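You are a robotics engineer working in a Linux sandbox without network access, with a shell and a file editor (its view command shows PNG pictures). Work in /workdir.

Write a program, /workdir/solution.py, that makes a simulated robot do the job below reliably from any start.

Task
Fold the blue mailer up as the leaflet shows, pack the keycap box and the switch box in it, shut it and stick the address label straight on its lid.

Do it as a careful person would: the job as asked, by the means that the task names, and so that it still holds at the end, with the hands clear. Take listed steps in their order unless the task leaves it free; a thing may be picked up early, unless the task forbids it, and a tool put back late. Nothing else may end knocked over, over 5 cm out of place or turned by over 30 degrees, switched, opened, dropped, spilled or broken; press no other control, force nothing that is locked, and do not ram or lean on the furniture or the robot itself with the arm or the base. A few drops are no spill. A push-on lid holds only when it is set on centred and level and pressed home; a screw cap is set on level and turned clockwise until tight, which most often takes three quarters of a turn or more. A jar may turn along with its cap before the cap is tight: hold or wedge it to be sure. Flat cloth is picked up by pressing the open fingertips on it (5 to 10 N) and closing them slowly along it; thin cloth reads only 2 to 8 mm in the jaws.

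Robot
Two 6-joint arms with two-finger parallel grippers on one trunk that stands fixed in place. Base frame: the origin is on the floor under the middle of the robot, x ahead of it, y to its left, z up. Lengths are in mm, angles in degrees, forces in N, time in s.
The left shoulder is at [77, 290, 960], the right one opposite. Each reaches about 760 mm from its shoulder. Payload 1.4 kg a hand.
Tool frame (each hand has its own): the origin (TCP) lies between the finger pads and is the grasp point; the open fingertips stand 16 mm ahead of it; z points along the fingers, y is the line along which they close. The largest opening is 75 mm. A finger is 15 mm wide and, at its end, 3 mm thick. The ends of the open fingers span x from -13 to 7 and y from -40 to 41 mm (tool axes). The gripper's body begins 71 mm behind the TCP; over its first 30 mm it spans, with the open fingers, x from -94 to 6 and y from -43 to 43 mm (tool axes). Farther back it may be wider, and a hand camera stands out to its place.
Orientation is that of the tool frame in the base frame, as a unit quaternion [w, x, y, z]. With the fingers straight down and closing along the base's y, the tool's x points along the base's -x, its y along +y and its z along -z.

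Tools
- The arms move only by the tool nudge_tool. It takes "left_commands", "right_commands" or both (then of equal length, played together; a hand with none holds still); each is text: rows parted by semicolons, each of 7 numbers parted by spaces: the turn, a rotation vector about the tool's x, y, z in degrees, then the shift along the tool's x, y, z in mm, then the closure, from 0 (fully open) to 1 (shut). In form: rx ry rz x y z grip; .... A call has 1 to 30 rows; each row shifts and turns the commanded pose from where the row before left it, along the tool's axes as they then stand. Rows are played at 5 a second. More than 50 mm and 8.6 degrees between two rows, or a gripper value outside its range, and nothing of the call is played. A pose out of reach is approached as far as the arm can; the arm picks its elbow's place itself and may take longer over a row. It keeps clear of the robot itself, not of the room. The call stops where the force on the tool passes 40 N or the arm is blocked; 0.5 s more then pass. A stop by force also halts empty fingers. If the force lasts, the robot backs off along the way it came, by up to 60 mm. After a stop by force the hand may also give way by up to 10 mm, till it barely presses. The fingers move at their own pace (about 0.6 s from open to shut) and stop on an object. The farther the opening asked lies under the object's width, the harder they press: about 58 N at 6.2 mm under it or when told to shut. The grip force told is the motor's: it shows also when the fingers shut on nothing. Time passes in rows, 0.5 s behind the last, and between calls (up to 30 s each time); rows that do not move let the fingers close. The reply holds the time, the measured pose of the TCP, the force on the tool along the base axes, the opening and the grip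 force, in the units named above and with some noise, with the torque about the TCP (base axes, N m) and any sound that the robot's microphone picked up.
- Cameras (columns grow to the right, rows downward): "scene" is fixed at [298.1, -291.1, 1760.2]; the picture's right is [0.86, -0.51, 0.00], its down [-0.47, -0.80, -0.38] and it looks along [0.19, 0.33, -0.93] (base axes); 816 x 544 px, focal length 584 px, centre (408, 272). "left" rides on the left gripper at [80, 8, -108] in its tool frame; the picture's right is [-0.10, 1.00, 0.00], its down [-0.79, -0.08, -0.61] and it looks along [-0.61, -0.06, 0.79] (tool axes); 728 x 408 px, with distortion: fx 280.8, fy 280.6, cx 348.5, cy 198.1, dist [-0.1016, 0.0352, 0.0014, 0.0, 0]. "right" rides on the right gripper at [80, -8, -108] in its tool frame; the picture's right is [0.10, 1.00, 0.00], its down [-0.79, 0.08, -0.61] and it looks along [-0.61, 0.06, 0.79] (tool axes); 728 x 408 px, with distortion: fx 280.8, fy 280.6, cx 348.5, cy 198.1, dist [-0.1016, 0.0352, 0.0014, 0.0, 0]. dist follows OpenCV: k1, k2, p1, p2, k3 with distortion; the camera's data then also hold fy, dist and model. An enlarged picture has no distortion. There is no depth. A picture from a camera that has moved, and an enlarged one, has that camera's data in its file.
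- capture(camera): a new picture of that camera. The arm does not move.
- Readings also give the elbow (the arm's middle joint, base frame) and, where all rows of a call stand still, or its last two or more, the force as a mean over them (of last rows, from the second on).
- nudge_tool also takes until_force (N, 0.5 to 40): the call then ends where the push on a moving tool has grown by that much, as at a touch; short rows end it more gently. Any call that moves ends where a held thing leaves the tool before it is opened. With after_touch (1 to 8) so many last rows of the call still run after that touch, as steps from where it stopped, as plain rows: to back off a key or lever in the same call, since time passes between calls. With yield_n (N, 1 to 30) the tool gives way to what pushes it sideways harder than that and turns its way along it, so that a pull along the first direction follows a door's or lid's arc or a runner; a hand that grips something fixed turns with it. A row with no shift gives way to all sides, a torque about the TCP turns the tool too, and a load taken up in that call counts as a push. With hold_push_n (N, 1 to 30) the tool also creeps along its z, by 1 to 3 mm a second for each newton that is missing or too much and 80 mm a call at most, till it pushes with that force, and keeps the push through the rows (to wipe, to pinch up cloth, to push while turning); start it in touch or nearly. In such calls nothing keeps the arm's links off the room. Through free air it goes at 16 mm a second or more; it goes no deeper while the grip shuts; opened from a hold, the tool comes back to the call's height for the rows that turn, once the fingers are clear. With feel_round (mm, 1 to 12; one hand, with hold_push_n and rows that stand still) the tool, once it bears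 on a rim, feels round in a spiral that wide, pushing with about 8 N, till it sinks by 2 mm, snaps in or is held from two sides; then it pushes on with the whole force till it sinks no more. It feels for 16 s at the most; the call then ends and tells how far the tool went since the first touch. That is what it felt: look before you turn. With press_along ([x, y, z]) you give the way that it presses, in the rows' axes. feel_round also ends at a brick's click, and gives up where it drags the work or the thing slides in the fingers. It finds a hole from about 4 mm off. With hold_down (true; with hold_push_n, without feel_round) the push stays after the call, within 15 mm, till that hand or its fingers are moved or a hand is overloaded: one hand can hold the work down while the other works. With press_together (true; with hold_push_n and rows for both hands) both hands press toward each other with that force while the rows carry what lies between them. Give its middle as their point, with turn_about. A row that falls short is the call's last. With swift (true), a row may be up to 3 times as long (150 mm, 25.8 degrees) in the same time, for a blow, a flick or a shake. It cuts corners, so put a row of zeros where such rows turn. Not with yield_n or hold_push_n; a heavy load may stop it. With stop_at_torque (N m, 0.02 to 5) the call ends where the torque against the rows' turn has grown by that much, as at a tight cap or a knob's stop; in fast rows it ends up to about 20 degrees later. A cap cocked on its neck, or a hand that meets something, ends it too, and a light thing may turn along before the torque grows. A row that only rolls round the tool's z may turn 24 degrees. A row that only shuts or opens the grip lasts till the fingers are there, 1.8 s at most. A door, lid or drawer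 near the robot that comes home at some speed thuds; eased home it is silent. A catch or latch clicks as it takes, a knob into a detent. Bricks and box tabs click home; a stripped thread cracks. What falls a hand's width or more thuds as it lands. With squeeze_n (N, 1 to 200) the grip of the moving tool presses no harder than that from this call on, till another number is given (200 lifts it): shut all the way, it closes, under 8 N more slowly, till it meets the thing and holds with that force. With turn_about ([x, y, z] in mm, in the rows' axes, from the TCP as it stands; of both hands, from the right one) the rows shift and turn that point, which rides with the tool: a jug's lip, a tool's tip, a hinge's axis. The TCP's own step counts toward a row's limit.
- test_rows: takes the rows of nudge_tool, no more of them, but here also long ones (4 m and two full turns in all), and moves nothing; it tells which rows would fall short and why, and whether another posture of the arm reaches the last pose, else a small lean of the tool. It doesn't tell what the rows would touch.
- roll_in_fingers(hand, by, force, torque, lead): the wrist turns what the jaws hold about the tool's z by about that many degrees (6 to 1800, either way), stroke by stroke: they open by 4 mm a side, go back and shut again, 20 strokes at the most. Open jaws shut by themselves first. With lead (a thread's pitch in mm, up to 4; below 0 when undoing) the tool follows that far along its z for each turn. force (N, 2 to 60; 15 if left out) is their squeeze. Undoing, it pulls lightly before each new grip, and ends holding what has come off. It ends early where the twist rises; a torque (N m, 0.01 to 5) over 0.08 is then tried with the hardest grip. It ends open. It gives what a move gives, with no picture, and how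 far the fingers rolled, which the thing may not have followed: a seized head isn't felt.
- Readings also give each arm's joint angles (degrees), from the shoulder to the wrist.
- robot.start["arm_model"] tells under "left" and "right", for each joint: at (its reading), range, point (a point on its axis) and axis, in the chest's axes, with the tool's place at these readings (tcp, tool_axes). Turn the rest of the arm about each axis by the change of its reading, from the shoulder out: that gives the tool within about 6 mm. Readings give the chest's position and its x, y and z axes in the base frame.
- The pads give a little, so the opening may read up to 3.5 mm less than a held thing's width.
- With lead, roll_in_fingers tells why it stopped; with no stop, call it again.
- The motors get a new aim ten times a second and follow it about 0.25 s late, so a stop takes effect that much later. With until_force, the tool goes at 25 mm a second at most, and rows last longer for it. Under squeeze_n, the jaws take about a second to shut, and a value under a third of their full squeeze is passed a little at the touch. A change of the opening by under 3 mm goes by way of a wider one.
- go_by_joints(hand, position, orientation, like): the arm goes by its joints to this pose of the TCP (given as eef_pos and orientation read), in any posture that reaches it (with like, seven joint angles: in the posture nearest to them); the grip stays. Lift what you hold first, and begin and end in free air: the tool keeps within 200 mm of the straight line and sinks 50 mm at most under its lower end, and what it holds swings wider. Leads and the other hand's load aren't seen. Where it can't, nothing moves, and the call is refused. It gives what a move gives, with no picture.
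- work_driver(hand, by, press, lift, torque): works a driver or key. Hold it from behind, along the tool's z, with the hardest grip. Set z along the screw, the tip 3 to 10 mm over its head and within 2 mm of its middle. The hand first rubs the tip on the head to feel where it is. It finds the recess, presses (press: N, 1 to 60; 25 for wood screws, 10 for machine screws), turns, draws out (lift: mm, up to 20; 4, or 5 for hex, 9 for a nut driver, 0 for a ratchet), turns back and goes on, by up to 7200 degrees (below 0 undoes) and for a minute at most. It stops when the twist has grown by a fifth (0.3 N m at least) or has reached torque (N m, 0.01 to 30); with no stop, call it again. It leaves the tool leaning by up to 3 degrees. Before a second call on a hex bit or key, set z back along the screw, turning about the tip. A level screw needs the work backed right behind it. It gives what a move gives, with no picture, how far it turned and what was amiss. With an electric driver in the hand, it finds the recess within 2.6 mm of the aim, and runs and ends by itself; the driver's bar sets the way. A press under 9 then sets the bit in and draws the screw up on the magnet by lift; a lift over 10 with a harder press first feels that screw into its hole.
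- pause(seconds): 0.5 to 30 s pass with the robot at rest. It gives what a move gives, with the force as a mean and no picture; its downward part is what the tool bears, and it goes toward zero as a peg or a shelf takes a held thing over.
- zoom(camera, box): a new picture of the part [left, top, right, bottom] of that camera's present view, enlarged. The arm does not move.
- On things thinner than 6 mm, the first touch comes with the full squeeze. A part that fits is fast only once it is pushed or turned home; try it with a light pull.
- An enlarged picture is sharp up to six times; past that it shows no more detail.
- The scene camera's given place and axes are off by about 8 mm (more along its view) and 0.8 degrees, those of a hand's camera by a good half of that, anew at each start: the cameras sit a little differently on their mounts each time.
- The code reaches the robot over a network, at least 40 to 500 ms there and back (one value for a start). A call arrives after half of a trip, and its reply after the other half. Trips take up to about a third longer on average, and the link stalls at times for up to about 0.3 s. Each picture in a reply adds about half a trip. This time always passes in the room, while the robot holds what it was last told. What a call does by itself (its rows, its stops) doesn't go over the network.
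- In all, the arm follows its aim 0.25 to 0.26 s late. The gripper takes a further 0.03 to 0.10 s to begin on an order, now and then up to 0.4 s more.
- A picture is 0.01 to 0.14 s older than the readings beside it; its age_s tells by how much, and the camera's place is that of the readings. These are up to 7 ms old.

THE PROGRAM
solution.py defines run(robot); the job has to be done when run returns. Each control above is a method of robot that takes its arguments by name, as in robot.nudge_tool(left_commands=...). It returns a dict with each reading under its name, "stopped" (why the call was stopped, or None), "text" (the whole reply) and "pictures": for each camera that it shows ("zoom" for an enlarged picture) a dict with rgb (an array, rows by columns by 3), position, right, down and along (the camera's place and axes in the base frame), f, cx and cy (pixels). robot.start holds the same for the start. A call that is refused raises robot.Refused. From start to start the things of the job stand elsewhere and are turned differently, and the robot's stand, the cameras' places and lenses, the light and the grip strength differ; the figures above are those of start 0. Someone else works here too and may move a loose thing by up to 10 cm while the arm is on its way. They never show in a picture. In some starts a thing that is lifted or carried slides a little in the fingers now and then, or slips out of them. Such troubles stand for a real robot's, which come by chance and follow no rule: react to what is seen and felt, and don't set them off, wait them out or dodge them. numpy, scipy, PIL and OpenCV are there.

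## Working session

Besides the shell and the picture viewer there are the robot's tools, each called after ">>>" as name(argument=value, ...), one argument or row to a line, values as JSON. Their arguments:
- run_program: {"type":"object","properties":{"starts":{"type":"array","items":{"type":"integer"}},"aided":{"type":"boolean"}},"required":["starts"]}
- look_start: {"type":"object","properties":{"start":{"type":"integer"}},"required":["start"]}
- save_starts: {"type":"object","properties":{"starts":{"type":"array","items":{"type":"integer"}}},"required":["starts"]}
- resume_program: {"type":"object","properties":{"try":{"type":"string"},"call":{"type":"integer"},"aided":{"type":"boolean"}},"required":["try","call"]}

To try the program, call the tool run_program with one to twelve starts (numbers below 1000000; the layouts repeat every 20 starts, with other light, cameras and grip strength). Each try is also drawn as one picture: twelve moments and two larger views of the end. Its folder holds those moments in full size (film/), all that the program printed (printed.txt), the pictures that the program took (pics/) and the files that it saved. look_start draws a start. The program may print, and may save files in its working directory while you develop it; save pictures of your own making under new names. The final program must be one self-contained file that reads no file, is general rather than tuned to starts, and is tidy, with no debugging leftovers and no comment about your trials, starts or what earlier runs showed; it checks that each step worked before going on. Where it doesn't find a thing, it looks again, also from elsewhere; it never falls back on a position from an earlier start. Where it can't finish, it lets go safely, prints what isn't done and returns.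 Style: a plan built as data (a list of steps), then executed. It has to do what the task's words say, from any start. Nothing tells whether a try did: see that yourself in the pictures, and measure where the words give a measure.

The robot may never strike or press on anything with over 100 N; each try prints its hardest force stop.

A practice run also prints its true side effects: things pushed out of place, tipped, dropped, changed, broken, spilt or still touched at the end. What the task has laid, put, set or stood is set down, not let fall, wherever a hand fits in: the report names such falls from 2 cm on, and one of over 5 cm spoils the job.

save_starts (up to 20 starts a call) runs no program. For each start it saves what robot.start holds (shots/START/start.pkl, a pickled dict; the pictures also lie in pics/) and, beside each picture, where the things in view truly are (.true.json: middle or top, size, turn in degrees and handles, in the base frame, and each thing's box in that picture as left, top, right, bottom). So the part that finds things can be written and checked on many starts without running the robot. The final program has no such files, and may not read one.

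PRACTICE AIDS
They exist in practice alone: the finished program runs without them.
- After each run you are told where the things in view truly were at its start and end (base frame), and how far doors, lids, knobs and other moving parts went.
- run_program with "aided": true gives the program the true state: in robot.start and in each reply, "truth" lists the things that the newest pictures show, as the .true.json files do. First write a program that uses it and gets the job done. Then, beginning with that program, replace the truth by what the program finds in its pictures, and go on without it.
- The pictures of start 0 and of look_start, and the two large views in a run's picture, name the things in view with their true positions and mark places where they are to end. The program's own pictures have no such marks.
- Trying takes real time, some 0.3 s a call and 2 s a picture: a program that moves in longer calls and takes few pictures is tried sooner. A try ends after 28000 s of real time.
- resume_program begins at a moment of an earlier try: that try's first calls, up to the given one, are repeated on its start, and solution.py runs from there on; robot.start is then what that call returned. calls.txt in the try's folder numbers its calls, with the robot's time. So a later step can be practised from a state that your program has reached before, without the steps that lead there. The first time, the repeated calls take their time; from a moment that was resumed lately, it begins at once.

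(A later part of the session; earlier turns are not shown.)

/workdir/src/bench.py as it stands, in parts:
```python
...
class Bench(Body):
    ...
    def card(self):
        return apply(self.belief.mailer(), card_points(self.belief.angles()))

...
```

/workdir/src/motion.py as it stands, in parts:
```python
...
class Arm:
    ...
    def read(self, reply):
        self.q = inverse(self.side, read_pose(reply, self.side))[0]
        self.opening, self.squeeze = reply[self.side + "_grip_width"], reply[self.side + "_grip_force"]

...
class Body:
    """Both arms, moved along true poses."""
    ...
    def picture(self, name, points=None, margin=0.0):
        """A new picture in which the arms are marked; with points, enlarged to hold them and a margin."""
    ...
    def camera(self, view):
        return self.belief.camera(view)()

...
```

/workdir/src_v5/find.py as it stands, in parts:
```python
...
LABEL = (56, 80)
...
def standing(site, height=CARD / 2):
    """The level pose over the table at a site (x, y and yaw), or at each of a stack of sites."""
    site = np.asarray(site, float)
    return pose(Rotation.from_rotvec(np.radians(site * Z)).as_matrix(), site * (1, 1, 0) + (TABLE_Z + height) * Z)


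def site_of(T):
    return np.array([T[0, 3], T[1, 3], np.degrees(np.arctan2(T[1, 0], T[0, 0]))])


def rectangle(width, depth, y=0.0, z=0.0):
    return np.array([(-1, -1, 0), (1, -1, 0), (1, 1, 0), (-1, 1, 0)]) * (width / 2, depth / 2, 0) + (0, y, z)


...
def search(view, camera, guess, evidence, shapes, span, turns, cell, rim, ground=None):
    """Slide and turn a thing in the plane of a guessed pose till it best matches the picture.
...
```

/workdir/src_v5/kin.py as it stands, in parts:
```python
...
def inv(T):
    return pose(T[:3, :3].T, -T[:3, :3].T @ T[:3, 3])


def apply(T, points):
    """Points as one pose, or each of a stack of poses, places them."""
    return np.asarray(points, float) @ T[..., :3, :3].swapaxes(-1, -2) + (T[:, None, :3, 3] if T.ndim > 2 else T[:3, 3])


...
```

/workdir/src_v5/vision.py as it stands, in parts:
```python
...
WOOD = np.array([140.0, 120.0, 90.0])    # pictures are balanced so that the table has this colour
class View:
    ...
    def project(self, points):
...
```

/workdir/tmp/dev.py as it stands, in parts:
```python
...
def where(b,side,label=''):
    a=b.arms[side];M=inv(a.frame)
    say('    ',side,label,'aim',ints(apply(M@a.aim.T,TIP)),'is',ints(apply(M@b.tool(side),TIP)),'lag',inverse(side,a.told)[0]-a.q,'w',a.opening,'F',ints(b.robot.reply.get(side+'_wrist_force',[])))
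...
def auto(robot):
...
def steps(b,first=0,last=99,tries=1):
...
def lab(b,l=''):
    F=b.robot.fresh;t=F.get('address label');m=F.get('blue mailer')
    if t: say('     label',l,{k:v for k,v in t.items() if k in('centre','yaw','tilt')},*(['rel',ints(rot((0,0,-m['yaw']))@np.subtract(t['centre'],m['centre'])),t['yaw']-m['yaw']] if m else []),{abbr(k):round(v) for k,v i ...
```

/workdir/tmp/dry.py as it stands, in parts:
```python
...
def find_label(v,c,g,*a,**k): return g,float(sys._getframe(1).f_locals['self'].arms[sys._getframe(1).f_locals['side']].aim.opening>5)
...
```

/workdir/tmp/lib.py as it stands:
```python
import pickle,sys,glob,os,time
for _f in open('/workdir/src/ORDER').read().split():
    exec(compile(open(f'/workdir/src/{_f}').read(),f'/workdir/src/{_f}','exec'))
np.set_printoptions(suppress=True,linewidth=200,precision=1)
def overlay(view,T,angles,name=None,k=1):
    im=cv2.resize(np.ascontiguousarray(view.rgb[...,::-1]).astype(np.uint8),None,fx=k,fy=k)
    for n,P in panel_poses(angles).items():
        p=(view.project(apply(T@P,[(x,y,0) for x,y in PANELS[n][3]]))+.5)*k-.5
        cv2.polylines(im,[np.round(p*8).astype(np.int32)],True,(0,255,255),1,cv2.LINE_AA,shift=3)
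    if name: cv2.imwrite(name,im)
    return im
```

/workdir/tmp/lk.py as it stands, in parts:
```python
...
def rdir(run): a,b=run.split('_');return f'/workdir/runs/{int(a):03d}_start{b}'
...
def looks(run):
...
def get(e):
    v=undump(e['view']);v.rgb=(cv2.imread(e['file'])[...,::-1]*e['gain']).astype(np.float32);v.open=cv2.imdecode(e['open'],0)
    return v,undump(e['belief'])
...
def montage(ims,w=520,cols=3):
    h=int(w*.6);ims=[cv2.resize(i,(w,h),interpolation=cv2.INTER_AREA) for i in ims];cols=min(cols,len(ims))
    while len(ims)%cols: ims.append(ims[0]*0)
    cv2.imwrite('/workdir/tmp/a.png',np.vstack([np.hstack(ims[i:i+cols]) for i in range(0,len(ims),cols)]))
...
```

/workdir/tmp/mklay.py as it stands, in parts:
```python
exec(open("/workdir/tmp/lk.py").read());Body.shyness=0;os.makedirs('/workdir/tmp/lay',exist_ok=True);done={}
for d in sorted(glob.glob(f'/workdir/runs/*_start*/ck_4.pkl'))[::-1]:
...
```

```bash
cd /workdir && cat tmp/lk.py; sed -n 528,558p runs/131_start39/calls.txt | tr '\n' ';'; grep -n "pinch" runs/131_start39/log.txt | tail -1; RAW=1 python3 tmp/lk.py 131_39:533-558
```

```text
# python3 tmp/lk.py run:call[,call..] ...  -> tmp/a.png  (belief before in yellow, after refit in green; RAW=1 none)
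exec(open('/workdir/tmp/lib.py').read());import gzip
CLS={k:globals()[k] for k in('Block','Clutter','Job','Arm','Aim','Belief','View','Fit')}
def undump(o):
    if isinstance(o,tuple) and len(o)==3 and isinstance(o[0],str) and o[0]=='@':
        c=CLS[o[1]];x=c.__new__(c);x.__dict__.update({k:undump(v) for k,v in o[2].items()});return x
    if isinstance(o,dict): return {k:undump(v) for k,v in o.items()}
    if isinstance(o,list): return [undump(v) for v in o]
    return o
def rdir(run): a,b=run.split('_');return f'/workdir/runs/{int(a):03d}_start{b}'
def ck(run,n): return undump(pickle.load(gzip.open(f'{rdir(run)}/ck_{n}.pkl'))[1])
def looks(run):
    d=rdir(run);f=open(d+'/looks.pkl','rb');out=[]
    while True:
        try: out.append(pickle.load(f))
        except Exception: break
    pics=sorted(p for p in glob.glob(d+'/pics/*.png') if not os.path.basename(p).startswith('000'))[-len(out):]
    res={}
    for e,p in zip(out,pics): e['file']=p;res[e['n']]=e
    return res
def get(e):
    v=undump(e['view']);v.rgb=(cv2.imread(e['file'])[...,::-1]*e['gain']).astype(np.float32);v.open=cv2.imdecode(e['open'],0)
    return v,undump(e['belief'])
def draw(im,v,B,col):
    T=inv(B.camera(v)())@B.mailer()
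    for n,P in panel_poses(B.angles()).items():
        p=v.project(apply(T@P,[(x,y,0) for x,y in PANELS[n][3]]));cv2.polylines(im,[np.round(p*8).astype(np.int32)],True,col,1,cv2.LINE_AA,shift=3)
def montage(ims,w=520,cols=3):
    h=int(w*.6);ims=[cv2.resize(i,(w,h),interpolation=cv2.INTER_AREA) for i in ims];cols=min(cols,len(ims))
    while len(ims)%cols: ims.append(ims[0]*0)
    cv2.imwrite('/workdir/tmp/a.png',np.vstack([np.hstack(ims[i:i+cols]) for i in range(0,len(ims),cols)]))
if __name__=='__main__' and sys.argv[0].endswith('lk.py'):
    ims=[]
    for a in sys.argv[1:]:
        run,calls=a.split(':');E=looks(run);K=list(E)
        for c in calls.split(','):
            ks=[K[int(c)]] if c[0]=='-' else [k for k in K if int(c.split('-')[0])<=k<=int(c.split('-')[-1])]
            for k in ks:
                v,B=get(E[k]);im=np.ascontiguousarray(v.rgb[...,::-1].clip(0,255)).astype(np.uint8)
                if not os.environ.get('RAW'):
                    im[v.open==0]//=2;draw(im,v,B,(0,255,255))
                    if os.environ.get('FIT') and B.see_mailer(v): draw(im,v,B,(0,255,0))
                cv2.putText(im,f'{run}:{k}',(5,22),0,.7,(255,255,255),2);ims.append(im)
    montage(ims,int(os.environ.get('W',520)),int(os.environ.get('C',3)))
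528 1129.7 s capture;529 1137.3 s nudge_tool;530 1137.7 s zoom;531 1144.0 s nudge_tool;532 1144.4 s capture;533 1147.1 s nudge_tool;534 1150.1 s nudge_tool;535 1150.4 s capture;536 1153.2 s nudge_tool;537 1154.2 s nudge_tool;538 1155.3 s nudge_tool;539 1156.4 s nudge_tool;540 1157.7 s nudge_tool;541 1160.0 s nudge_tool;542 1161.8 s nudge_tool;543 1163.9 s nudge_tool;544 1164.3 s capture;545 1167.2 s nudge_tool;546 1167.6 s capture;547 1171.0 s nudge_tool;548 1173.7 s nudge_tool;549 1176.0 s nudge_tool;550 1177.3 s nudge_tool;551 1179.2 s nudge_tool;552 1182.1 s nudge_tool;553 1183.2 s nudge_tool;554 1185.1 s nudge_tool;555 1186.2 s nudge_tool;556 1188.9 s nudge_tool;557 1189.2 s zoom;558 1189.9 s zoom;212:     left pinch 541 aim -0,-25,9 is -1,-23,3 lag [ 0.6 -2.   1.3 -0.4  0.6  0.1] w 0.4 F 3,-6,0
```

View /workdir/tmp/a.png

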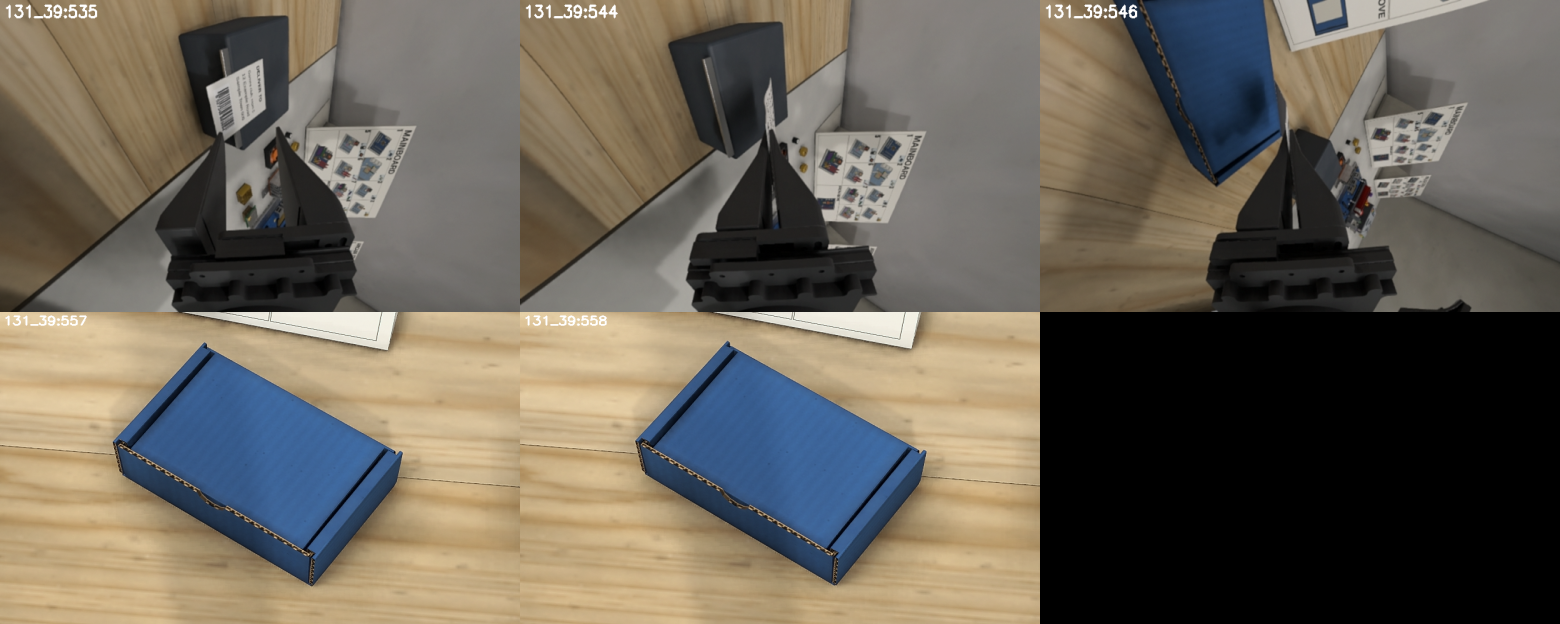

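```bash
cd /workdir && cat > tmp/r.py <<'E'
def run(robot):
    global FROM
    FROM=(20,)
    b,i=auto(robot)
    pl=Body.play
    def p2(b,side,steps,**o):
        for k in range(0,len(steps),6):
            pl(b,side,steps[k:k+6],**o)
            b.picture('scene',b.card(),120);lab(b,f'{b.robot.n} {side}');where(b,side)
            b.picture('left');lab(b,f'{b.robot.n} L')
    Body.play=p2
    steps(b,i,20,1)
E
./mk tmp/r.py
```

```text
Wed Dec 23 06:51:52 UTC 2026
```

>>> resume_program(
  try="131_start39",
  call=544,
  aided=true,
)

```text
start 39: the program ran to its end; ended at 1214 s after 51 calls; force stops 0; side effects: none; picture: runs/132_start39/film.png
truly, at the start (base frame, mm): blue mailer middle [313.0, 106.0, 741.0], turned -77.0 degrees; keycap box middle [495.0, 354.0, 748.0], turned -173.0 degrees; blue mailer inside top [317.0, 107.0, 743.0], turned -77.0 degrees; switch box middle [224.0, -182.0, 748.0], turned 13.0 degrees; address label middle [410.0, -171.0, 815.0], turned -92.0 degrees; blue mailer right front ear middle [259.0, -8.0, 741.0], turned to -0.0 degrees (shut 90.0, open 0.0); blue mailer left outer wall middle [289.0, 212.0, 741.0], turned to -0.0 degrees (shut 90.0, open 0.0); blue mailer left back ear middle [367.0, 220.0, 741.0], turned to 0.0 degrees (shut 90.0, open 0.0); blue mailer left wall top middle [282.0, 243.0, 741.0], turned to -0.0 degrees (shut 90.0, open 0.0); blue mailer left inner wall middle [275.0, 274.0, 741.0], turned to -0.0 degrees (shut 90.0, open 0.0); blue mailer right wall top middle [344.0, -31.0, 741.0], turned to -0.0 degrees (shut 90.0, open 0.0); blue mailer right outer wall middle [337.0, 0.0, 741.0], turned to -0.0 degrees (shut 90.0, open 0.0); blue mailer right inner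 wall middle [351.0, -62.0, 741.0], turned to -0.0 degrees (shut 90.0, open 0.0); blue mailer left front ear middle [216.0, 185.0, 741.0], turned to -0.0 degrees (shut 90.0, open 0.0); blue mailer left lid wing middle [446.0, 228.0, 741.0], turned to 0.0 degrees (shut 90.0, open 0.0); blue mailer back wall middle [390.0, 124.0, 741.0], turned to -0.0 degrees (shut 90.0, open 0.0)
truly, at the end (base frame, mm): blue mailer middle [453.0, 85.0, 741.0], turned -119.0 degrees; address label middle [419.0, 76.0, 799.0], turned -121.0 degrees; red plug middle [293.0, 464.0, 748.0], turned 90.0 degrees; blue plug middle [341.0, 464.0, 748.0], turned 90.0 degrees; yellow plug middle [245.0, 488.0, 748.0], turned 90.0 degrees; chip heat sink middle [445.0, -395.0, 748.0], turned -90.0 degrees; processor middle [445.0, -465.0, 757.0], turned -90.0 degrees; green plug middle [197.0, 488.0, 748.0], turned 90.0 degrees; processor rest middle [445.0, -465.0, 747.0], turned -90.0 degrees; label feeder middle [453.0, -173.0, 777.0], turned -92.0 degrees; processor cooler middle [555.0, -465.0, 761.0], turned -90.0 degrees; cooler fan middle [555.0, -375.0, 747.0], turned -90.0 degrees; blue mailer left front ear middle [466.0, 166.0, 769.0], turned to 89.4 degrees (shut 90.0, open 0.0); blue mailer left wall top middle [491.0, 152.0, 799.0], turned to 82.8 degrees (shut 90.0, open 0.0); blue mailer front wall middle [409.0, 110.0, 770.0], turned to 89.1 degrees (shut 90.0, open 0.0); blue mailer left outer wall middle [492.0, 155.0, 770.0], turned to 89.5 degrees (shut 90.0, open 0.0)
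truly, parts that move: blue mailer right front ear turns from 90 (shut) to 0 (open) degrees: -0 at the start, -26.3 to 165.2 on the way, 89.4 at the end; blue mailer left outer wall turns from 90 (shut) to 0 (open) degrees: -0 at the start, -0 to 90.9 on the way, 89.5 at the end; blue mailer left back ear turns from 90 (shut) to 0 (open) degrees: 0 at the start, -0.9 to 164.8 on the way, 89.4 at the end; blue mailer left wall top turns from 90 (shut) to 0 (open) degrees: -0 at the start, -0.3 to 86.1 on the way, 82.8 at the end; blue mailer left inner wall turns from 90 (shut) to 0 (open) degrees: -0 at the start, -0.3 to 111.7 on the way, 96.4 at the end; blue mailer right wall top turns from 90 (shut) to 0 (open) degrees: -0 at the start, -0.1 to 96.3 on the way, 88.2 at the end; blue mailer right outer wall turns from 90 (shut) to 0 (open) degrees: -0 at the start, -1.7 to 90.5 on the way, 89.5 at the end; blue mailer right inner wall turns from 90 (shut) to 0 (open) degrees: -0 at the start, -0.1 to 110.7 on the way, 91.1 at the end
```

```bash
cd /workdir && cut -c1-200 runs/132_start39/log.txt | grep -v "^     label.* L " | head -70; RAW=1 W=400 C=4 python3 tmp/lk.py 132_39:550-585
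```

```text
## 20 lay the label on the lid call 544 t 1164.3 cpu 2
     label 546 left {'centre': [431.0, -60.0, 880.0], 'yaw': -104.0, 'tilt': 44} rel 135,52,139 16.0 {'lid': 91, 'tuck': 88, 'front': 89}
     left  aim 143,30,161 is 133,45,151 lag [ 0.2 -1.5  0.3  0.3 -0.7 -0.3] w 0.6 F 
     label 549 left {'centre': [441.0, 63.0, 857.0], 'yaw': -121.0, 'tilt': 53} rel 24,-1,116 -1.0 {'lid': 91, 'tuck': 88, 'front': 89}
     left  aim 20,-3,133 is 17,-3,131 lag [ 0.1 -1.2  0.7 -0.3 -0.6 -0.5] w 0.6 F 
  551 l 67-2 453,81,-120 err -1,-2,0 lid=91/91 RT=83/88 RI=96/91
     label 553 left {'centre': [439.0, 65.0, 831.0], 'yaw': -121.0, 'tilt': 52} rel 23,-4,90 -1.0 {'lid': 91, 'tuck': 88, 'front': 89}
     left  aim 20,-8,103 is 18,-8,101 lag [ 0.3  0.2  0.4 -0.3  0.2  0.1] w 0.3 F 
     label 556 left {'centre': [433.0, 66.0, 815.0], 'yaw': -121.0, 'tilt': 22} rel 25,-10,74 -1.0 {'lid': 91, 'front': 89, 'tuck': 88}
     left  aim 20,-22,75 is 19,-24,72 lag [ 0.2  0.2  0.5 -0.7  0.3  0.2] w 0.3 F 
     label 559 right {'centre': [433.0, 67.0, 815.0], 'yaw': -121.0, 'tilt': 22} rel 24,-10,74 -1.0 {'lid': 91, 'tuck': 88, 'front': 89}
     right  aim 182,51,149 is 170,129,154 lag [ 0.1  1.3 -1.3 -0.1 -0.8 -0.5] w 40.1 F 
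     label 562 right {'centre': [433.0, 67.0, 815.0], 'yaw': -121.0, 'tilt': 22} rel 24,-10,74 -1.0 {'lid': 91, 'tuck': 88, 'front': 89}
     right  aim 35,18,88 is 36,17,87 lag [ 0.2  0.7 -0.2 -1.3 -0.5 -0.2] w 21.5 F 
     label 565 right {'centre': [432.0, 67.0, 815.0], 'yaw': -121.0, 'tilt': 21} rel 25,-11,74 -1.0 {'lid': 91, 'front': 89, 'tuck': 88}
     right  aim 25,18,59 is 29,17,62 lag [ 0.2  3.4  1.3  1.2  1.7 -0.3] w 21.5 F 
     label 568 left {'centre': [430.0, 68.0, 813.0], 'yaw': -121.0, 'tilt': 18} rel 25,-13,72 -1.0 {'lid': 91, 'front': 89, 'tuck': 88}
     left  aim 20,-22,75 is 20,-24,72 lag [ 0.2  0.1  0.5 -0.6  0.3  0.2] w 10.4 F 
     label 571 left {'centre': [419.0, 75.0, 799.0], 'yaw': -121.0, 'tilt': 1} rel 24,-24,58 -1.0 {'lid': 91, 'front': 89, 'tuck': 88}
     left  aim 20,-62,110 is 20,-65,104 lag [-0.  -1.3 -0.3  0.3  0.   0.2] w 10.4 F 
     label 574 left {'centre': [419.0, 75.0, 799.0], 'yaw': -121.0, 'tilt': 1} rel 24,-24,58 -2.0 {'lid': 91, 'tuck': 88, 'front': 89}
     left  aim -115,-191,208 is -176,-146,170 lag [-0.1 -0.8 -0.8  0.8 -0.7  0.1] w 10.4 F 
     label 577 left {'centre': [419.0, 75.0, 799.0], 'yaw': -121.0, 'tilt': 1} rel 24,-24,58 -2.0 {'lid': 91, 'tuck': 88, 'front': 89}
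     left  aim -199,-278,274 is -198,-279,270 lag [-0.2 -0.2 -1.5  1.1 -0.6  0.2] w 10.4 F 
     label 580 left {'centre': [419.0, 75.0, 799.0], 'yaw': -121.0, 'tilt': 1} rel 24,-24,58 -2.0 {'lid': 91, 'tuck': 88, 'front': 89}
     left  aim -199,-278,274 is -198,-279,271 lag [-0.2 -0.3 -1.5  1.1 -0.7  0.1] w 10.4 F 
     label 583 right {'centre': [419.0, 76.0, 799.0], 'yaw': -121.0, 'tilt': 1} rel 24,-25,58 -2.0 {'lid': 91, 'tuck': 88, 'front': 89}
     right  aim 35,18,89 is 35,18,87 lag [-0.3 -1.   0.4  0.7 -0.5 -0.5] w 21.6 F 
     label 586 right {'centre': [419.0, 76.0, 799.0], 'yaw': -121.0, 'tilt': 1} rel 24,-25,58 -2.0 {'lid': 91, 'tuck': 88, 'front': 89}
     right  aim 35,18,89 is 35,18,87 lag [-0.3 -1.   0.4  0.7 -0.5 -0.5] w 21.6 F 
     label 589 right {'centre': [419.0, 76.0, 799.0], 'yaw': -121.0, 'tilt': 1} rel 24,-25,58 -2.0 {}
     right  aim 331,83,212 is 334,163,215 lag [-0.2 -0.7  0.2  0.6  0.4  0.5] w 21.6 F 
     label 592 right {'centre': [419.0, 76.0, 799.0], 'yaw': -121.0, 'tilt': 1} rel 24,-25,58 -2.0 {'front': 89}
     right  aim 480,113,274 is 479,113,273 lag [-0.4 -0.3  0.2  0.8  0.6  0. ] w 21.6 F 
  594 s 158-6 452,83,-119 err -1,-2,-0 
## 21 DONE call 595 t 1211.1 cpu 3
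```

View /workdir/tmp/a.png

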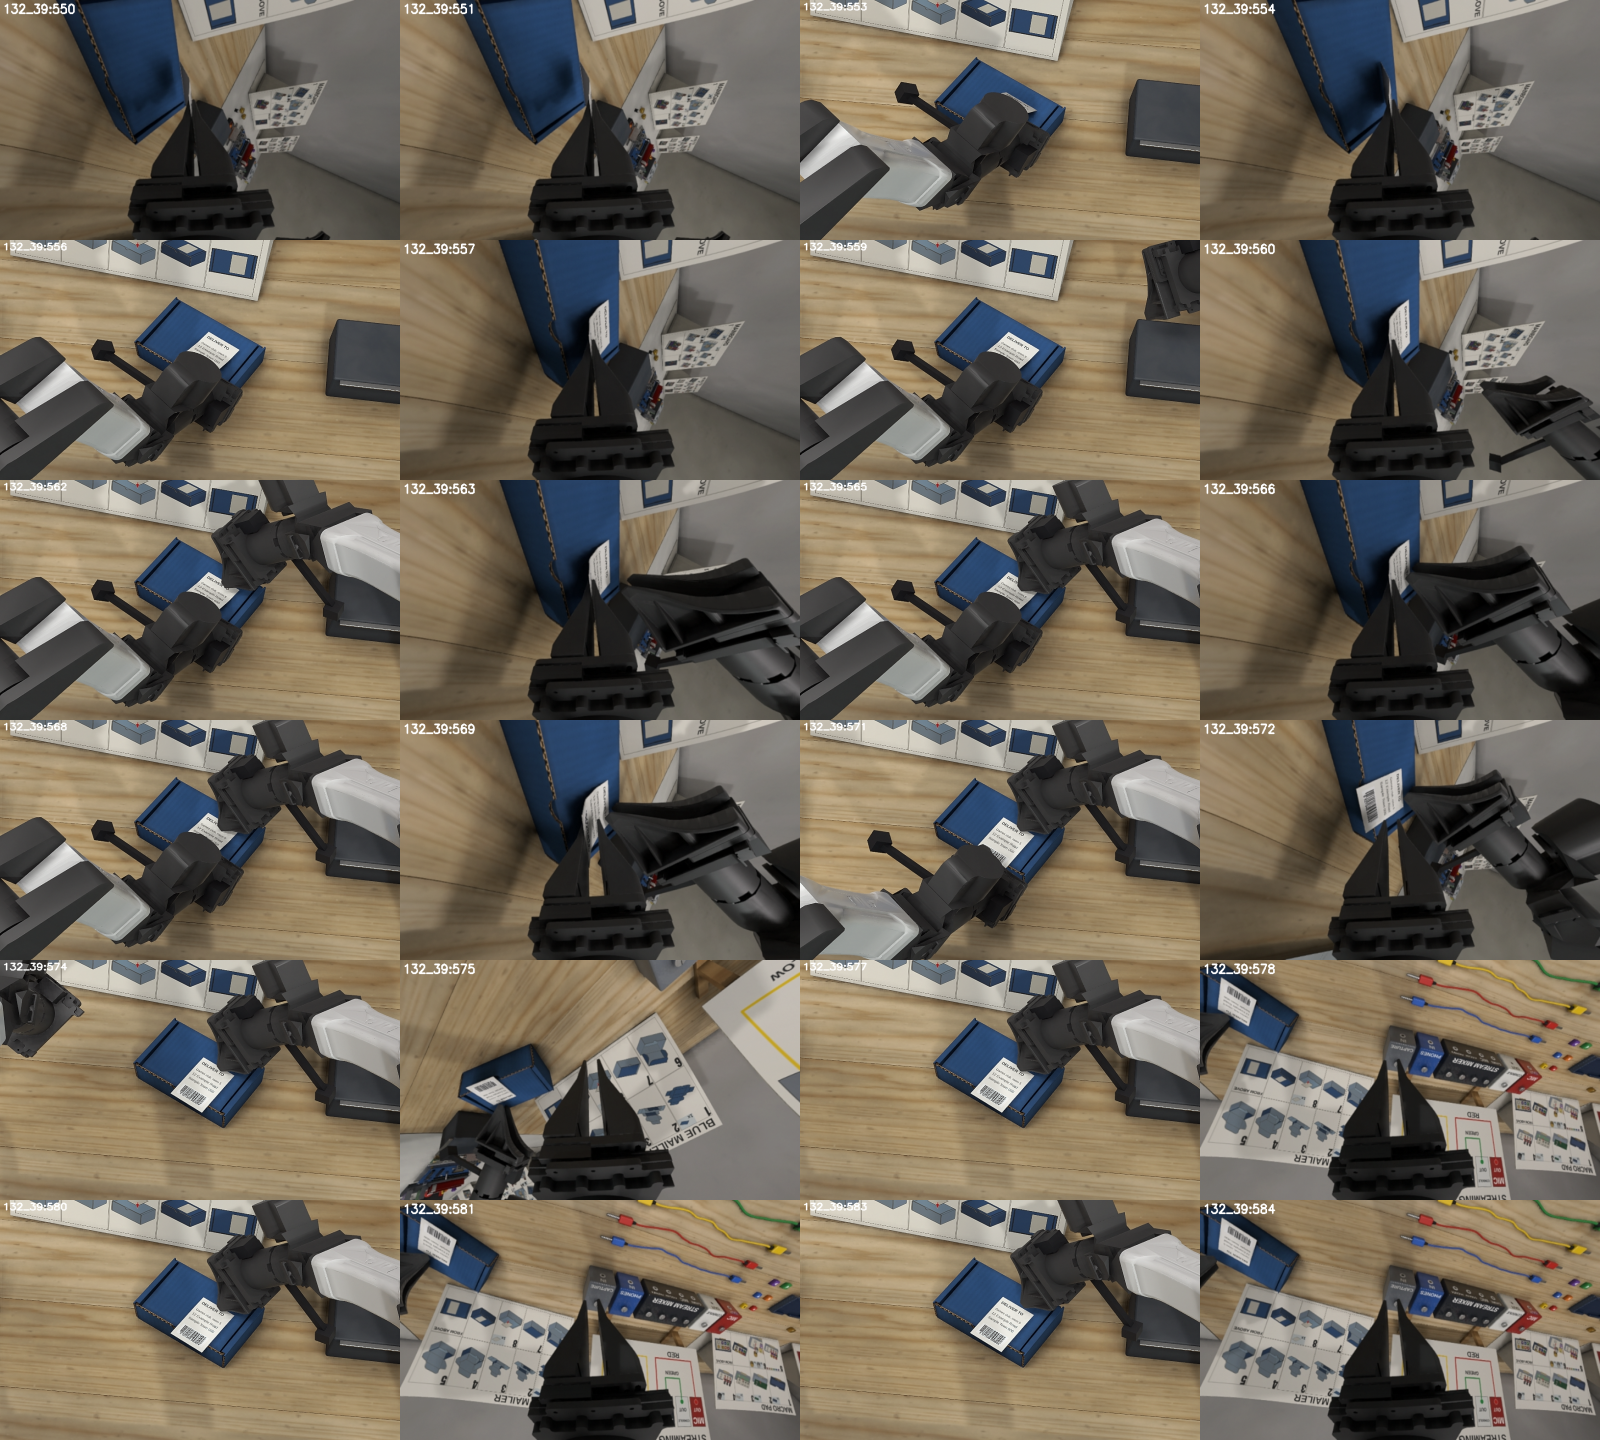

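```bash
cd /workdir && cat src/find.py; cat tmp/lib.py; for d in runs/129_* runs/131_*; do echo $d $(grep -A1 "^## 19" $d/log.txt | tail -1) $(grep "     label" $d/log.txt | tail -1 | grep -o "rel.*" | cut -c1-25); done
```

```text
# ---------------------------------------------------------------- finding things

BOXES = {"keycap box": ((46, 86, 17), is_teal), "switch box": ((42, 76, 17), is_orange)}
LABEL = (56, 80)
FEEDER = (120, 118, 75)
LABEL_TO_FEEDER = 43.0
WORKSPACE = (440.0, 10.0, -90.0)
TABLE_Z = 740.0


def standing(site, height=CARD / 2):
    """The level pose over the table at a site (x, y and yaw), or at each of a stack of sites."""
    site = np.asarray(site, float)
    return pose(Rotation.from_rotvec(np.radians(site * Z)).as_matrix(), site * (1, 1, 0) + (TABLE_Z + height) * Z)


def site_of(T):
    return np.array([T[0, 3], T[1, 3], np.degrees(np.arctan2(T[1, 0], T[0, 0]))])


def rectangle(width, depth, y=0.0, z=0.0):
    return np.array([(-1, -1, 0), (1, -1, 0), (1, 1, 0), (-1, 1, 0)]) * (width / 2, depth / 2, 0) + (0, y, z)


def cuboid(size):
    """The corners of a box that hangs below its frame's origin."""
    return np.r_[rectangle(*size[:2]), rectangle(*size[:2], z=-size[2])]


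def plan_view(view, T, half, cell):
    """The picture redrawn on the xy plane of a pose in the camera (rows along y, columns along x), and where it is open."""
    y, x = np.mgrid[-half:half + 1, -half:half + 1] * cell
    points = apply(T, np.stack([x, y, 0 * x], -1))
    pixels = view.project(points)
    pixels[points[..., 2] < 0.45 * np.linalg.norm(points, axis=-1)] = -10
    return view.sample(pixels), view.shows(pixels)


def white_balance(view):
    """The gains that give the table its standard colour in a camera's pictures."""
    image, shown = plan_view(view, inv(view.told) @ standing(WORKSPACE), 55, 5.0)
    wood = image[shown & is_wood(image)]
    return WOOD / np.median(wood, 0) if len(wood) > 100 else np.ones(3)


def search(view, camera, guess, evidence, shapes, span, turns, cell, rim, ground=None):
    """Slide and turn a thing in the plane of a guessed pose till it best matches the picture.

    evidence(rgb) is above 0 on the thing and below 0 off it; it is weighed on the shapes and on a rim or ground round them.
    Gives the pose and the match, which is 1 at best.
    """
    eye = apply(inv(guess), camera[:3, 3])

    def seen(shape, turn):
        points = shape @ rot((0, 0, turn)).T
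        return (eye + (points - eye) * eye[2] / (eye[2] - points[:, 2:]))[:, :2] / cell

    everything = np.concatenate(shapes + ([] if ground is None else [ground]))
    width, slack = int(rim / cell + 0.5), int(span / cell)
    size = int(max(np.abs(seen(everything, turn)).max() for turn in turns)) + width + 1
    image, shown = plan_view(view, inv(camera) @ guess, size + slack, cell)
    weights = (evidence(image) * shown).astype(np.float32)
    best = (-np.inf,)
    for turn in turns:
        inside = np.zeros((2 * size + 1, 2 * size + 1), np.float32)
        for shape in shapes:
            cv2.fillConvexPoly(inside, cv2.convexHull(np.int32((seen(shape, turn) + size) * 16)), 1.0, shift=4)
        around = cv2.dilate(inside, np.ones((2 * width + 1, 2 * width + 1)))
        if ground is not None:
            cv2.fillConvexPoly(around, np.int32(seen(ground, turn) + size), 1.0)
        around = np.maximum(around - inside, 0)
        match = cv2.matchTemplate(weights, (inside / inside.sum() - around / around.sum()) / 2, cv2.TM_CCORR)
        row, column = np.unravel_index(match.argmax(), match.shape)
        best = max(best, (match.max(), (column - slack) * cell, (row - slack) * cell, turn))
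    return guess @ pose(rot((0, 0, best[3])), (best[1], best[2], 0)), best[0]


def refine(view, camera, guess, evidence, shapes):
    return search(view, camera, guess, evidence, shapes, 10, np.arange(-7, 8), 0.7, 5)


def find_mailer(view, camera, guess, angles, span, turns):
    shapes = [apply(P, EDGES[name][0]) for name, P in panel_poses(angles).items()]
    return search(view, camera, guess, lambda rgb: 1.0 * is_blue(rgb) - is_wood(rgb), shapes, span, turns, 5.0, 15)


def find_box(view, camera, guess, name, span):
    """The pose of a box's top and the match."""
    size, coloured = BOXES[name]

    def evidence(rgb):
        mask = coloured(rgb).astype(np.uint8)
        for contour in cv2.findContours(mask, cv2.RETR_EXTERNAL, cv2.CHAIN_APPROX_SIMPLE)[0]:
            cv2.fillConvexPoly(mask, cv2.convexHull(contour), 1)
        return 2.0 * mask - 1

    rough = search(view, camera, guess, evidence, [cuboid(size)], span, np.arange(-90, 90, 7.5), 3.0, 9)[0]
    return refine(view, camera, rough, evidence, [cuboid(size)])


def find_label(view, camera, guess, span, turns, on_feeder=False):
    """The pose of the label and the match."""
    ground = rectangle(*FEEDER[:2], y=LABEL_TO_FEEDER) if on_feeder else None

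    def paper(rgb):
        return np.where(is_white(rgb), 1.0, np.where(is_wood(rgb), -0.5, -1.0))

    def shine(rgb):
        return np.log(cv2.morphologyEx(rgb.min(-1), cv2.MORPH_CLOSE, np.ones((7, 7))) / WOOD[2] + 0.5)

    rough, match = search(view, camera, guess, paper, [rectangle(*LABEL)], span, turns, 3.0, 9, ground)
    return refine(view, camera, rough, lambda rgb: shine(rgb) - 0.5, [rectangle(*LABEL)])[0], match


def find_fingertip(view, near, up):
    """The pixel of a dark fingertip's apex in front of blue card, near a guess; None if it isn't plain."""
    scale = view.focal[0] / 150
    across = np.array([-up[1], up[0]])
    along, aside = np.arange(-22, 14, 0.1), np.arange(-18, 18, 0.1)
    pixels = near + scale * (along[:, None, None] * up + aside[None, :, None] * across)
    patch = cv2.GaussianBlur(view.sample(pixels), (0, 0), 1.5)
    blueness = patch[..., 2] - patch[..., 0]
    finger = chroma(patch)[0] < 0.62 * np.median(chroma(patch[-100:])[0])
    _, blobs = cv2.connectedComponents(cv2.morphologyEx(finger.astype(np.uint8), cv2.MORPH_OPEN, np.ones((7, 7))))
    roots = blobs[0][blobs[0] > 0]
    if not len(roots) or np.median(blueness[-100:]) < 15:
        return None
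    rows, columns = np.nonzero(blobs == np.bincount(roots).argmax())
    end = rows > rows.max() - 15
    if rows.max() > len(along) - 10 or np.ptp(columns[end]) > 50:
        return None
    return pixels[rows.max(), int(round(columns[end].mean()))]
import pickle,sys,glob,os,time
for _f in open('/workdir/src/ORDER').read().split():
    exec(compile(open(f'/workdir/src/{_f}').read(),f'/workdir/src/{_f}','exec'))
np.set_printoptions(suppress=True,linewidth=200,precision=1)
def overlay(view,T,angles,name=None,k=1):
    im=cv2.resize(np.ascontiguousarray(view.rgb[...,::-1]).astype(np.uint8),None,fx=k,fy=k)
    for n,P in panel_poses(angles).items():
        p=(view.project(apply(T@P,[(x,y,0) for x,y in PANELS[n][3]]))+.5)*k-.5
        cv2.polylines(im,[np.round(p*8).astype(np.int32)],True,(0,255,255),1,cv2.LINE_AA,shift=3)
    if name: cv2.imwrite(name,im)
    return im
runs/129_start21 chose ((90,15,40),('right',-45,20))
runs/129_start22
runs/129_start27 chose ((110,0,40),('left',-58,20)) rel 21,-9,56 0.0 {'front'
runs/129_start28
runs/129_start29
runs/129_start34 chose ((90,15,40),('right',-52,0)) rel 20,-6,57 -1.0 {'lid':
runs/129_start35
runs/129_start39
runs/129_start43 chose ((110,0,40),('right',-52,10)) rel 26,-1,57 -1.0 {'lid':
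runs/129_start44 chose ((90,15,40),('right',-58,10)) rel 11,-2,57 -1.0 {'lid':
runs/129_start56 chose ((90,15,40),('right',-58,10)) rel 22,-5,57 -1.0 {'lid':
runs/129_start58 chose ((110,0,40),('right',-58,10)) rel 24,-4,57 -1.0 {'lid':
runs/131_start39 chose ((90,15,40),('left',-52,0))
runs/131_start41 chose ((90,15,40),('right',-45,20)) rel 24,-0,57 0.0 {'front'
runs/131_start42
runs/131_start48
runs/131_start49 chose ((90,15,40),('right',-45,10))
runs/131_start51 chose ((90,15,40),('left',-58,10)) rel 21,-8,57 0.0 {'front'
runs/131_start55
runs/131_start57 chose ((110,0,40),('right',-45,10)) rel 29,-0,57 -1.0 {'lid':
runs/131_start59 chose ((110,0,40),('left',-52,20)) rel 23,-11,56 0.0 {'front
runs/131_start65 chose ((110,0,40),('right',-58,10)) rel 26,-1,57 0.0 {'lid':
runs/131_start72 chose ((110,0,40),('right',-58,0)) rel 24,-0,57 -2.0 {'lid':
runs/131_start80 chose ((90,15,40),('right',-58,10)) rel 18,1,57 0.0 {'lid': 9
```

```bash
cd /workdir && cat > tmp/lh.py <<'E'
exec(open('/workdir/tmp/lk.py').read())
import re
def shine(rgb):
    return np.log(cv2.morphologyEx(rgb.min(-1), cv2.MORPH_CLOSE, np.ones((7, 7))) / WOOD[2] + 0.5)-0.5
ims=[]
for run in '129_27 129_34 129_43 129_44 129_56 129_58 131_39 131_41 131_51 131_57 131_59 131_65 131_72 131_80'.split():
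    log=open(rdir(run)+'/log.txt').read();part=log[log.index('## 19'):log.index('## 20')]
    n=int(re.findall(r'pinch (\d+) aim -?0,-25,9',part)[-1]);E=looks(run);k=max(x for x in E if x<n)
    v,B=get(E[k]);t=E[k]['truth']['address label'];cam=B.camera(v)()
    T0=standing((*t['centre'][:2],t['yaw']),75)
    T,m=find_label(v,cam,T0,30,np.arange(-12,13,4))
    res=[]
    for s in np.arange(0.88,1.125,0.02):
        G=T.copy();G[:3,3]=cam[:3,3]+s*(T[:3,3]-cam[:3,3])
        T2,m2=search(v,cam,G,shine,[rectangle(*LABEL)],6,np.arange(-3,4),0.7,3)
        res.append((m2,s,T2))
    m2,s,T2=max(res,key=lambda r:r[0])
    rel=re.findall(r'rel (\S+)',log)
    print(run,v.name,'T-truth',apply(inv(T0),T[:3,3]),round(site_of(inv(T0)@T)[2],1),'s',round(s,2),'T2-T',apply(inv(T),T2[:3,3]),round(site_of(inv(T)@T2)[2],1),'cam',apply(inv(T),cam[:3,3]),rel[-1:],' '.join(f'{100*r[0]:.0f}' for r in res))
    im=np.ascontiguousarray(v.rgb[...,::-1].clip(0,255)).astype(np.uint8);im=cv2.resize(im,None,fx=2,fy=2)
    for TT,c in((T,(0,255,255)),(T2,(0,255,0))):
        p=v.project(apply(inv(cam)@TT,rectangle(*LABEL)))*2+.5;cv2.polylines(im,[np.round(p*8).astype(np.int32)],True,c,1,cv2.LINE_AA,shift=3)
    c=p.mean(0).astype(int);im=im[max(c[1]-130,0):c[1]+130,c[0]-200:c[0]+233].copy();cv2.putText(im,run,(5,22),0,.7,(255,255,255),2);ims.append(im)
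montage(ims,400,4)
E
python3 tmp/lh.py
```

```text
129_27 left T-truth [6.6 4.6 0. ] -1.0 s 0.96 T2-T [-3.5 -5.   4.1] -0.0 cam [-105.6 -108.3  101.7] ['21,-9,56'] 32 33 35 36 37 35 31 27 24 22 22 21 21
129_34 right T-truth [ 3. -3.  0.] 1.0 s 0.94 T2-T [ 3.8 -8.1  7.6] -1.0 cam [  75.6 -135.   127.3] ['20,-6,57'] 36 37 39 40 39 34 29 26 25 25 25 24 22
129_43 right T-truth [ -7.4 -15.7   0. ] -0.0 s 0.98 T2-T [ 2.  -2.4  2.5] -0.0 cam [  98.6 -120.6  124. ] ['26,-1,57'] 31 33 34 36 37 38 36 31 25 22 21 21 21
129_44 right T-truth [ 2.3 -1.4  0. ] -0.0 s 0.96 T2-T [ 3.  -5.2  4.4] -0.0 cam [  91.6 -129.9  110.9] ['11,-2,57'] 32 33 35 36 37 37 33 27 24 22 22 21 21
129_56 right T-truth [4.4 5.3 0. ] 1.0 s 0.96 T2-T [ 3.5 -4.1  4.5] -1.0 cam [  88.3 -121.1  113. ] ['22,-5,57'] 33 35 36 38 39 39 36 29 25 24 24 24 24
129_58 right T-truth [-2.3 -6.   0. ] 1.0 s 0.96 T2-T [ 3.  -4.1  4.5] -1.0 cam [  92.8 -120.2  111.6] ['24,-4,57'] 32 34 35 37 38 36 31 27 23 23 23 23 22
131_39 left T-truth [1.6 8.3 0. ] -1.0 s 0.94 T2-T [-4.3 -8.   8. ] 1.0 cam [ -83.3 -145.2  133.5] [] 33 35 36 37 36 32 26 23 21 21 21 21 19
131_41 right T-truth [-1.5  4.3  0. ] 1.0 s 0.98 T2-T [ 2.2 -1.7  2.2] -0.0 cam [108.6 -85.9 110.6] ['24,-0,57'] 30 31 32 33 34 36 35 32 28 23 22 22 22
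131_51 left T-truth [-3.7  0.9  0. ] -1.0 s 0.96 T2-T [-3.1 -4.8  4.8] 1.0 cam [ -94.2 -137.8  121.2] ['21,-8,57'] 36 37 39 41 41 38 31 27 24 24 24 25 24
131_57 right T-truth [ -5.3 -12.7   0. ] -0.0 s 1.0 T2-T [0. 0. 0.] -0.0 cam [ 102.8 -105.8  136.9] ['29,-0,57'] 30 31 32 34 35 36 37 33 28 25 24 23 23
131_59 left T-truth [2.3 0.  0. ] -1.0 s 0.94 T2-T [-6.5 -7.8  6.5] 1.0 cam [-119.4 -118.3  108.5] ['23,-11,56'] 31 32 33 34 33 28 24 21 20 20 21 21 20
131_65 right T-truth [5.3 7.6 0. ] 1.0 s 0.98 T2-T [ 1.8 -2.5  2.2] -0.0 cam [  91.  -123.8  109.3] ['26,-1,57'] 33 35 36 38 39 40 37 31 28 25 24 24 24
131_72 right T-truth [ -1.4 -21.    0. ] -0.0 s 0.96 T2-T [ 3.1 -4.9  5.1] -0.0 cam [  78.6 -139.8  128.6] ['24,-0,57'] 31 32 33 34 35 34 31 27 24 23 23 23 23
131_80 right T-truth [ 3.  -7.4  0. ] 1.0 s 0.98 T2-T [ 2.1 -2.7  2.3] 0.0 cam [ 102.6 -132.8  115. ] ['18,1,57'] 29 30 32 33 34 35 32 27 24 21 20 20 20
```

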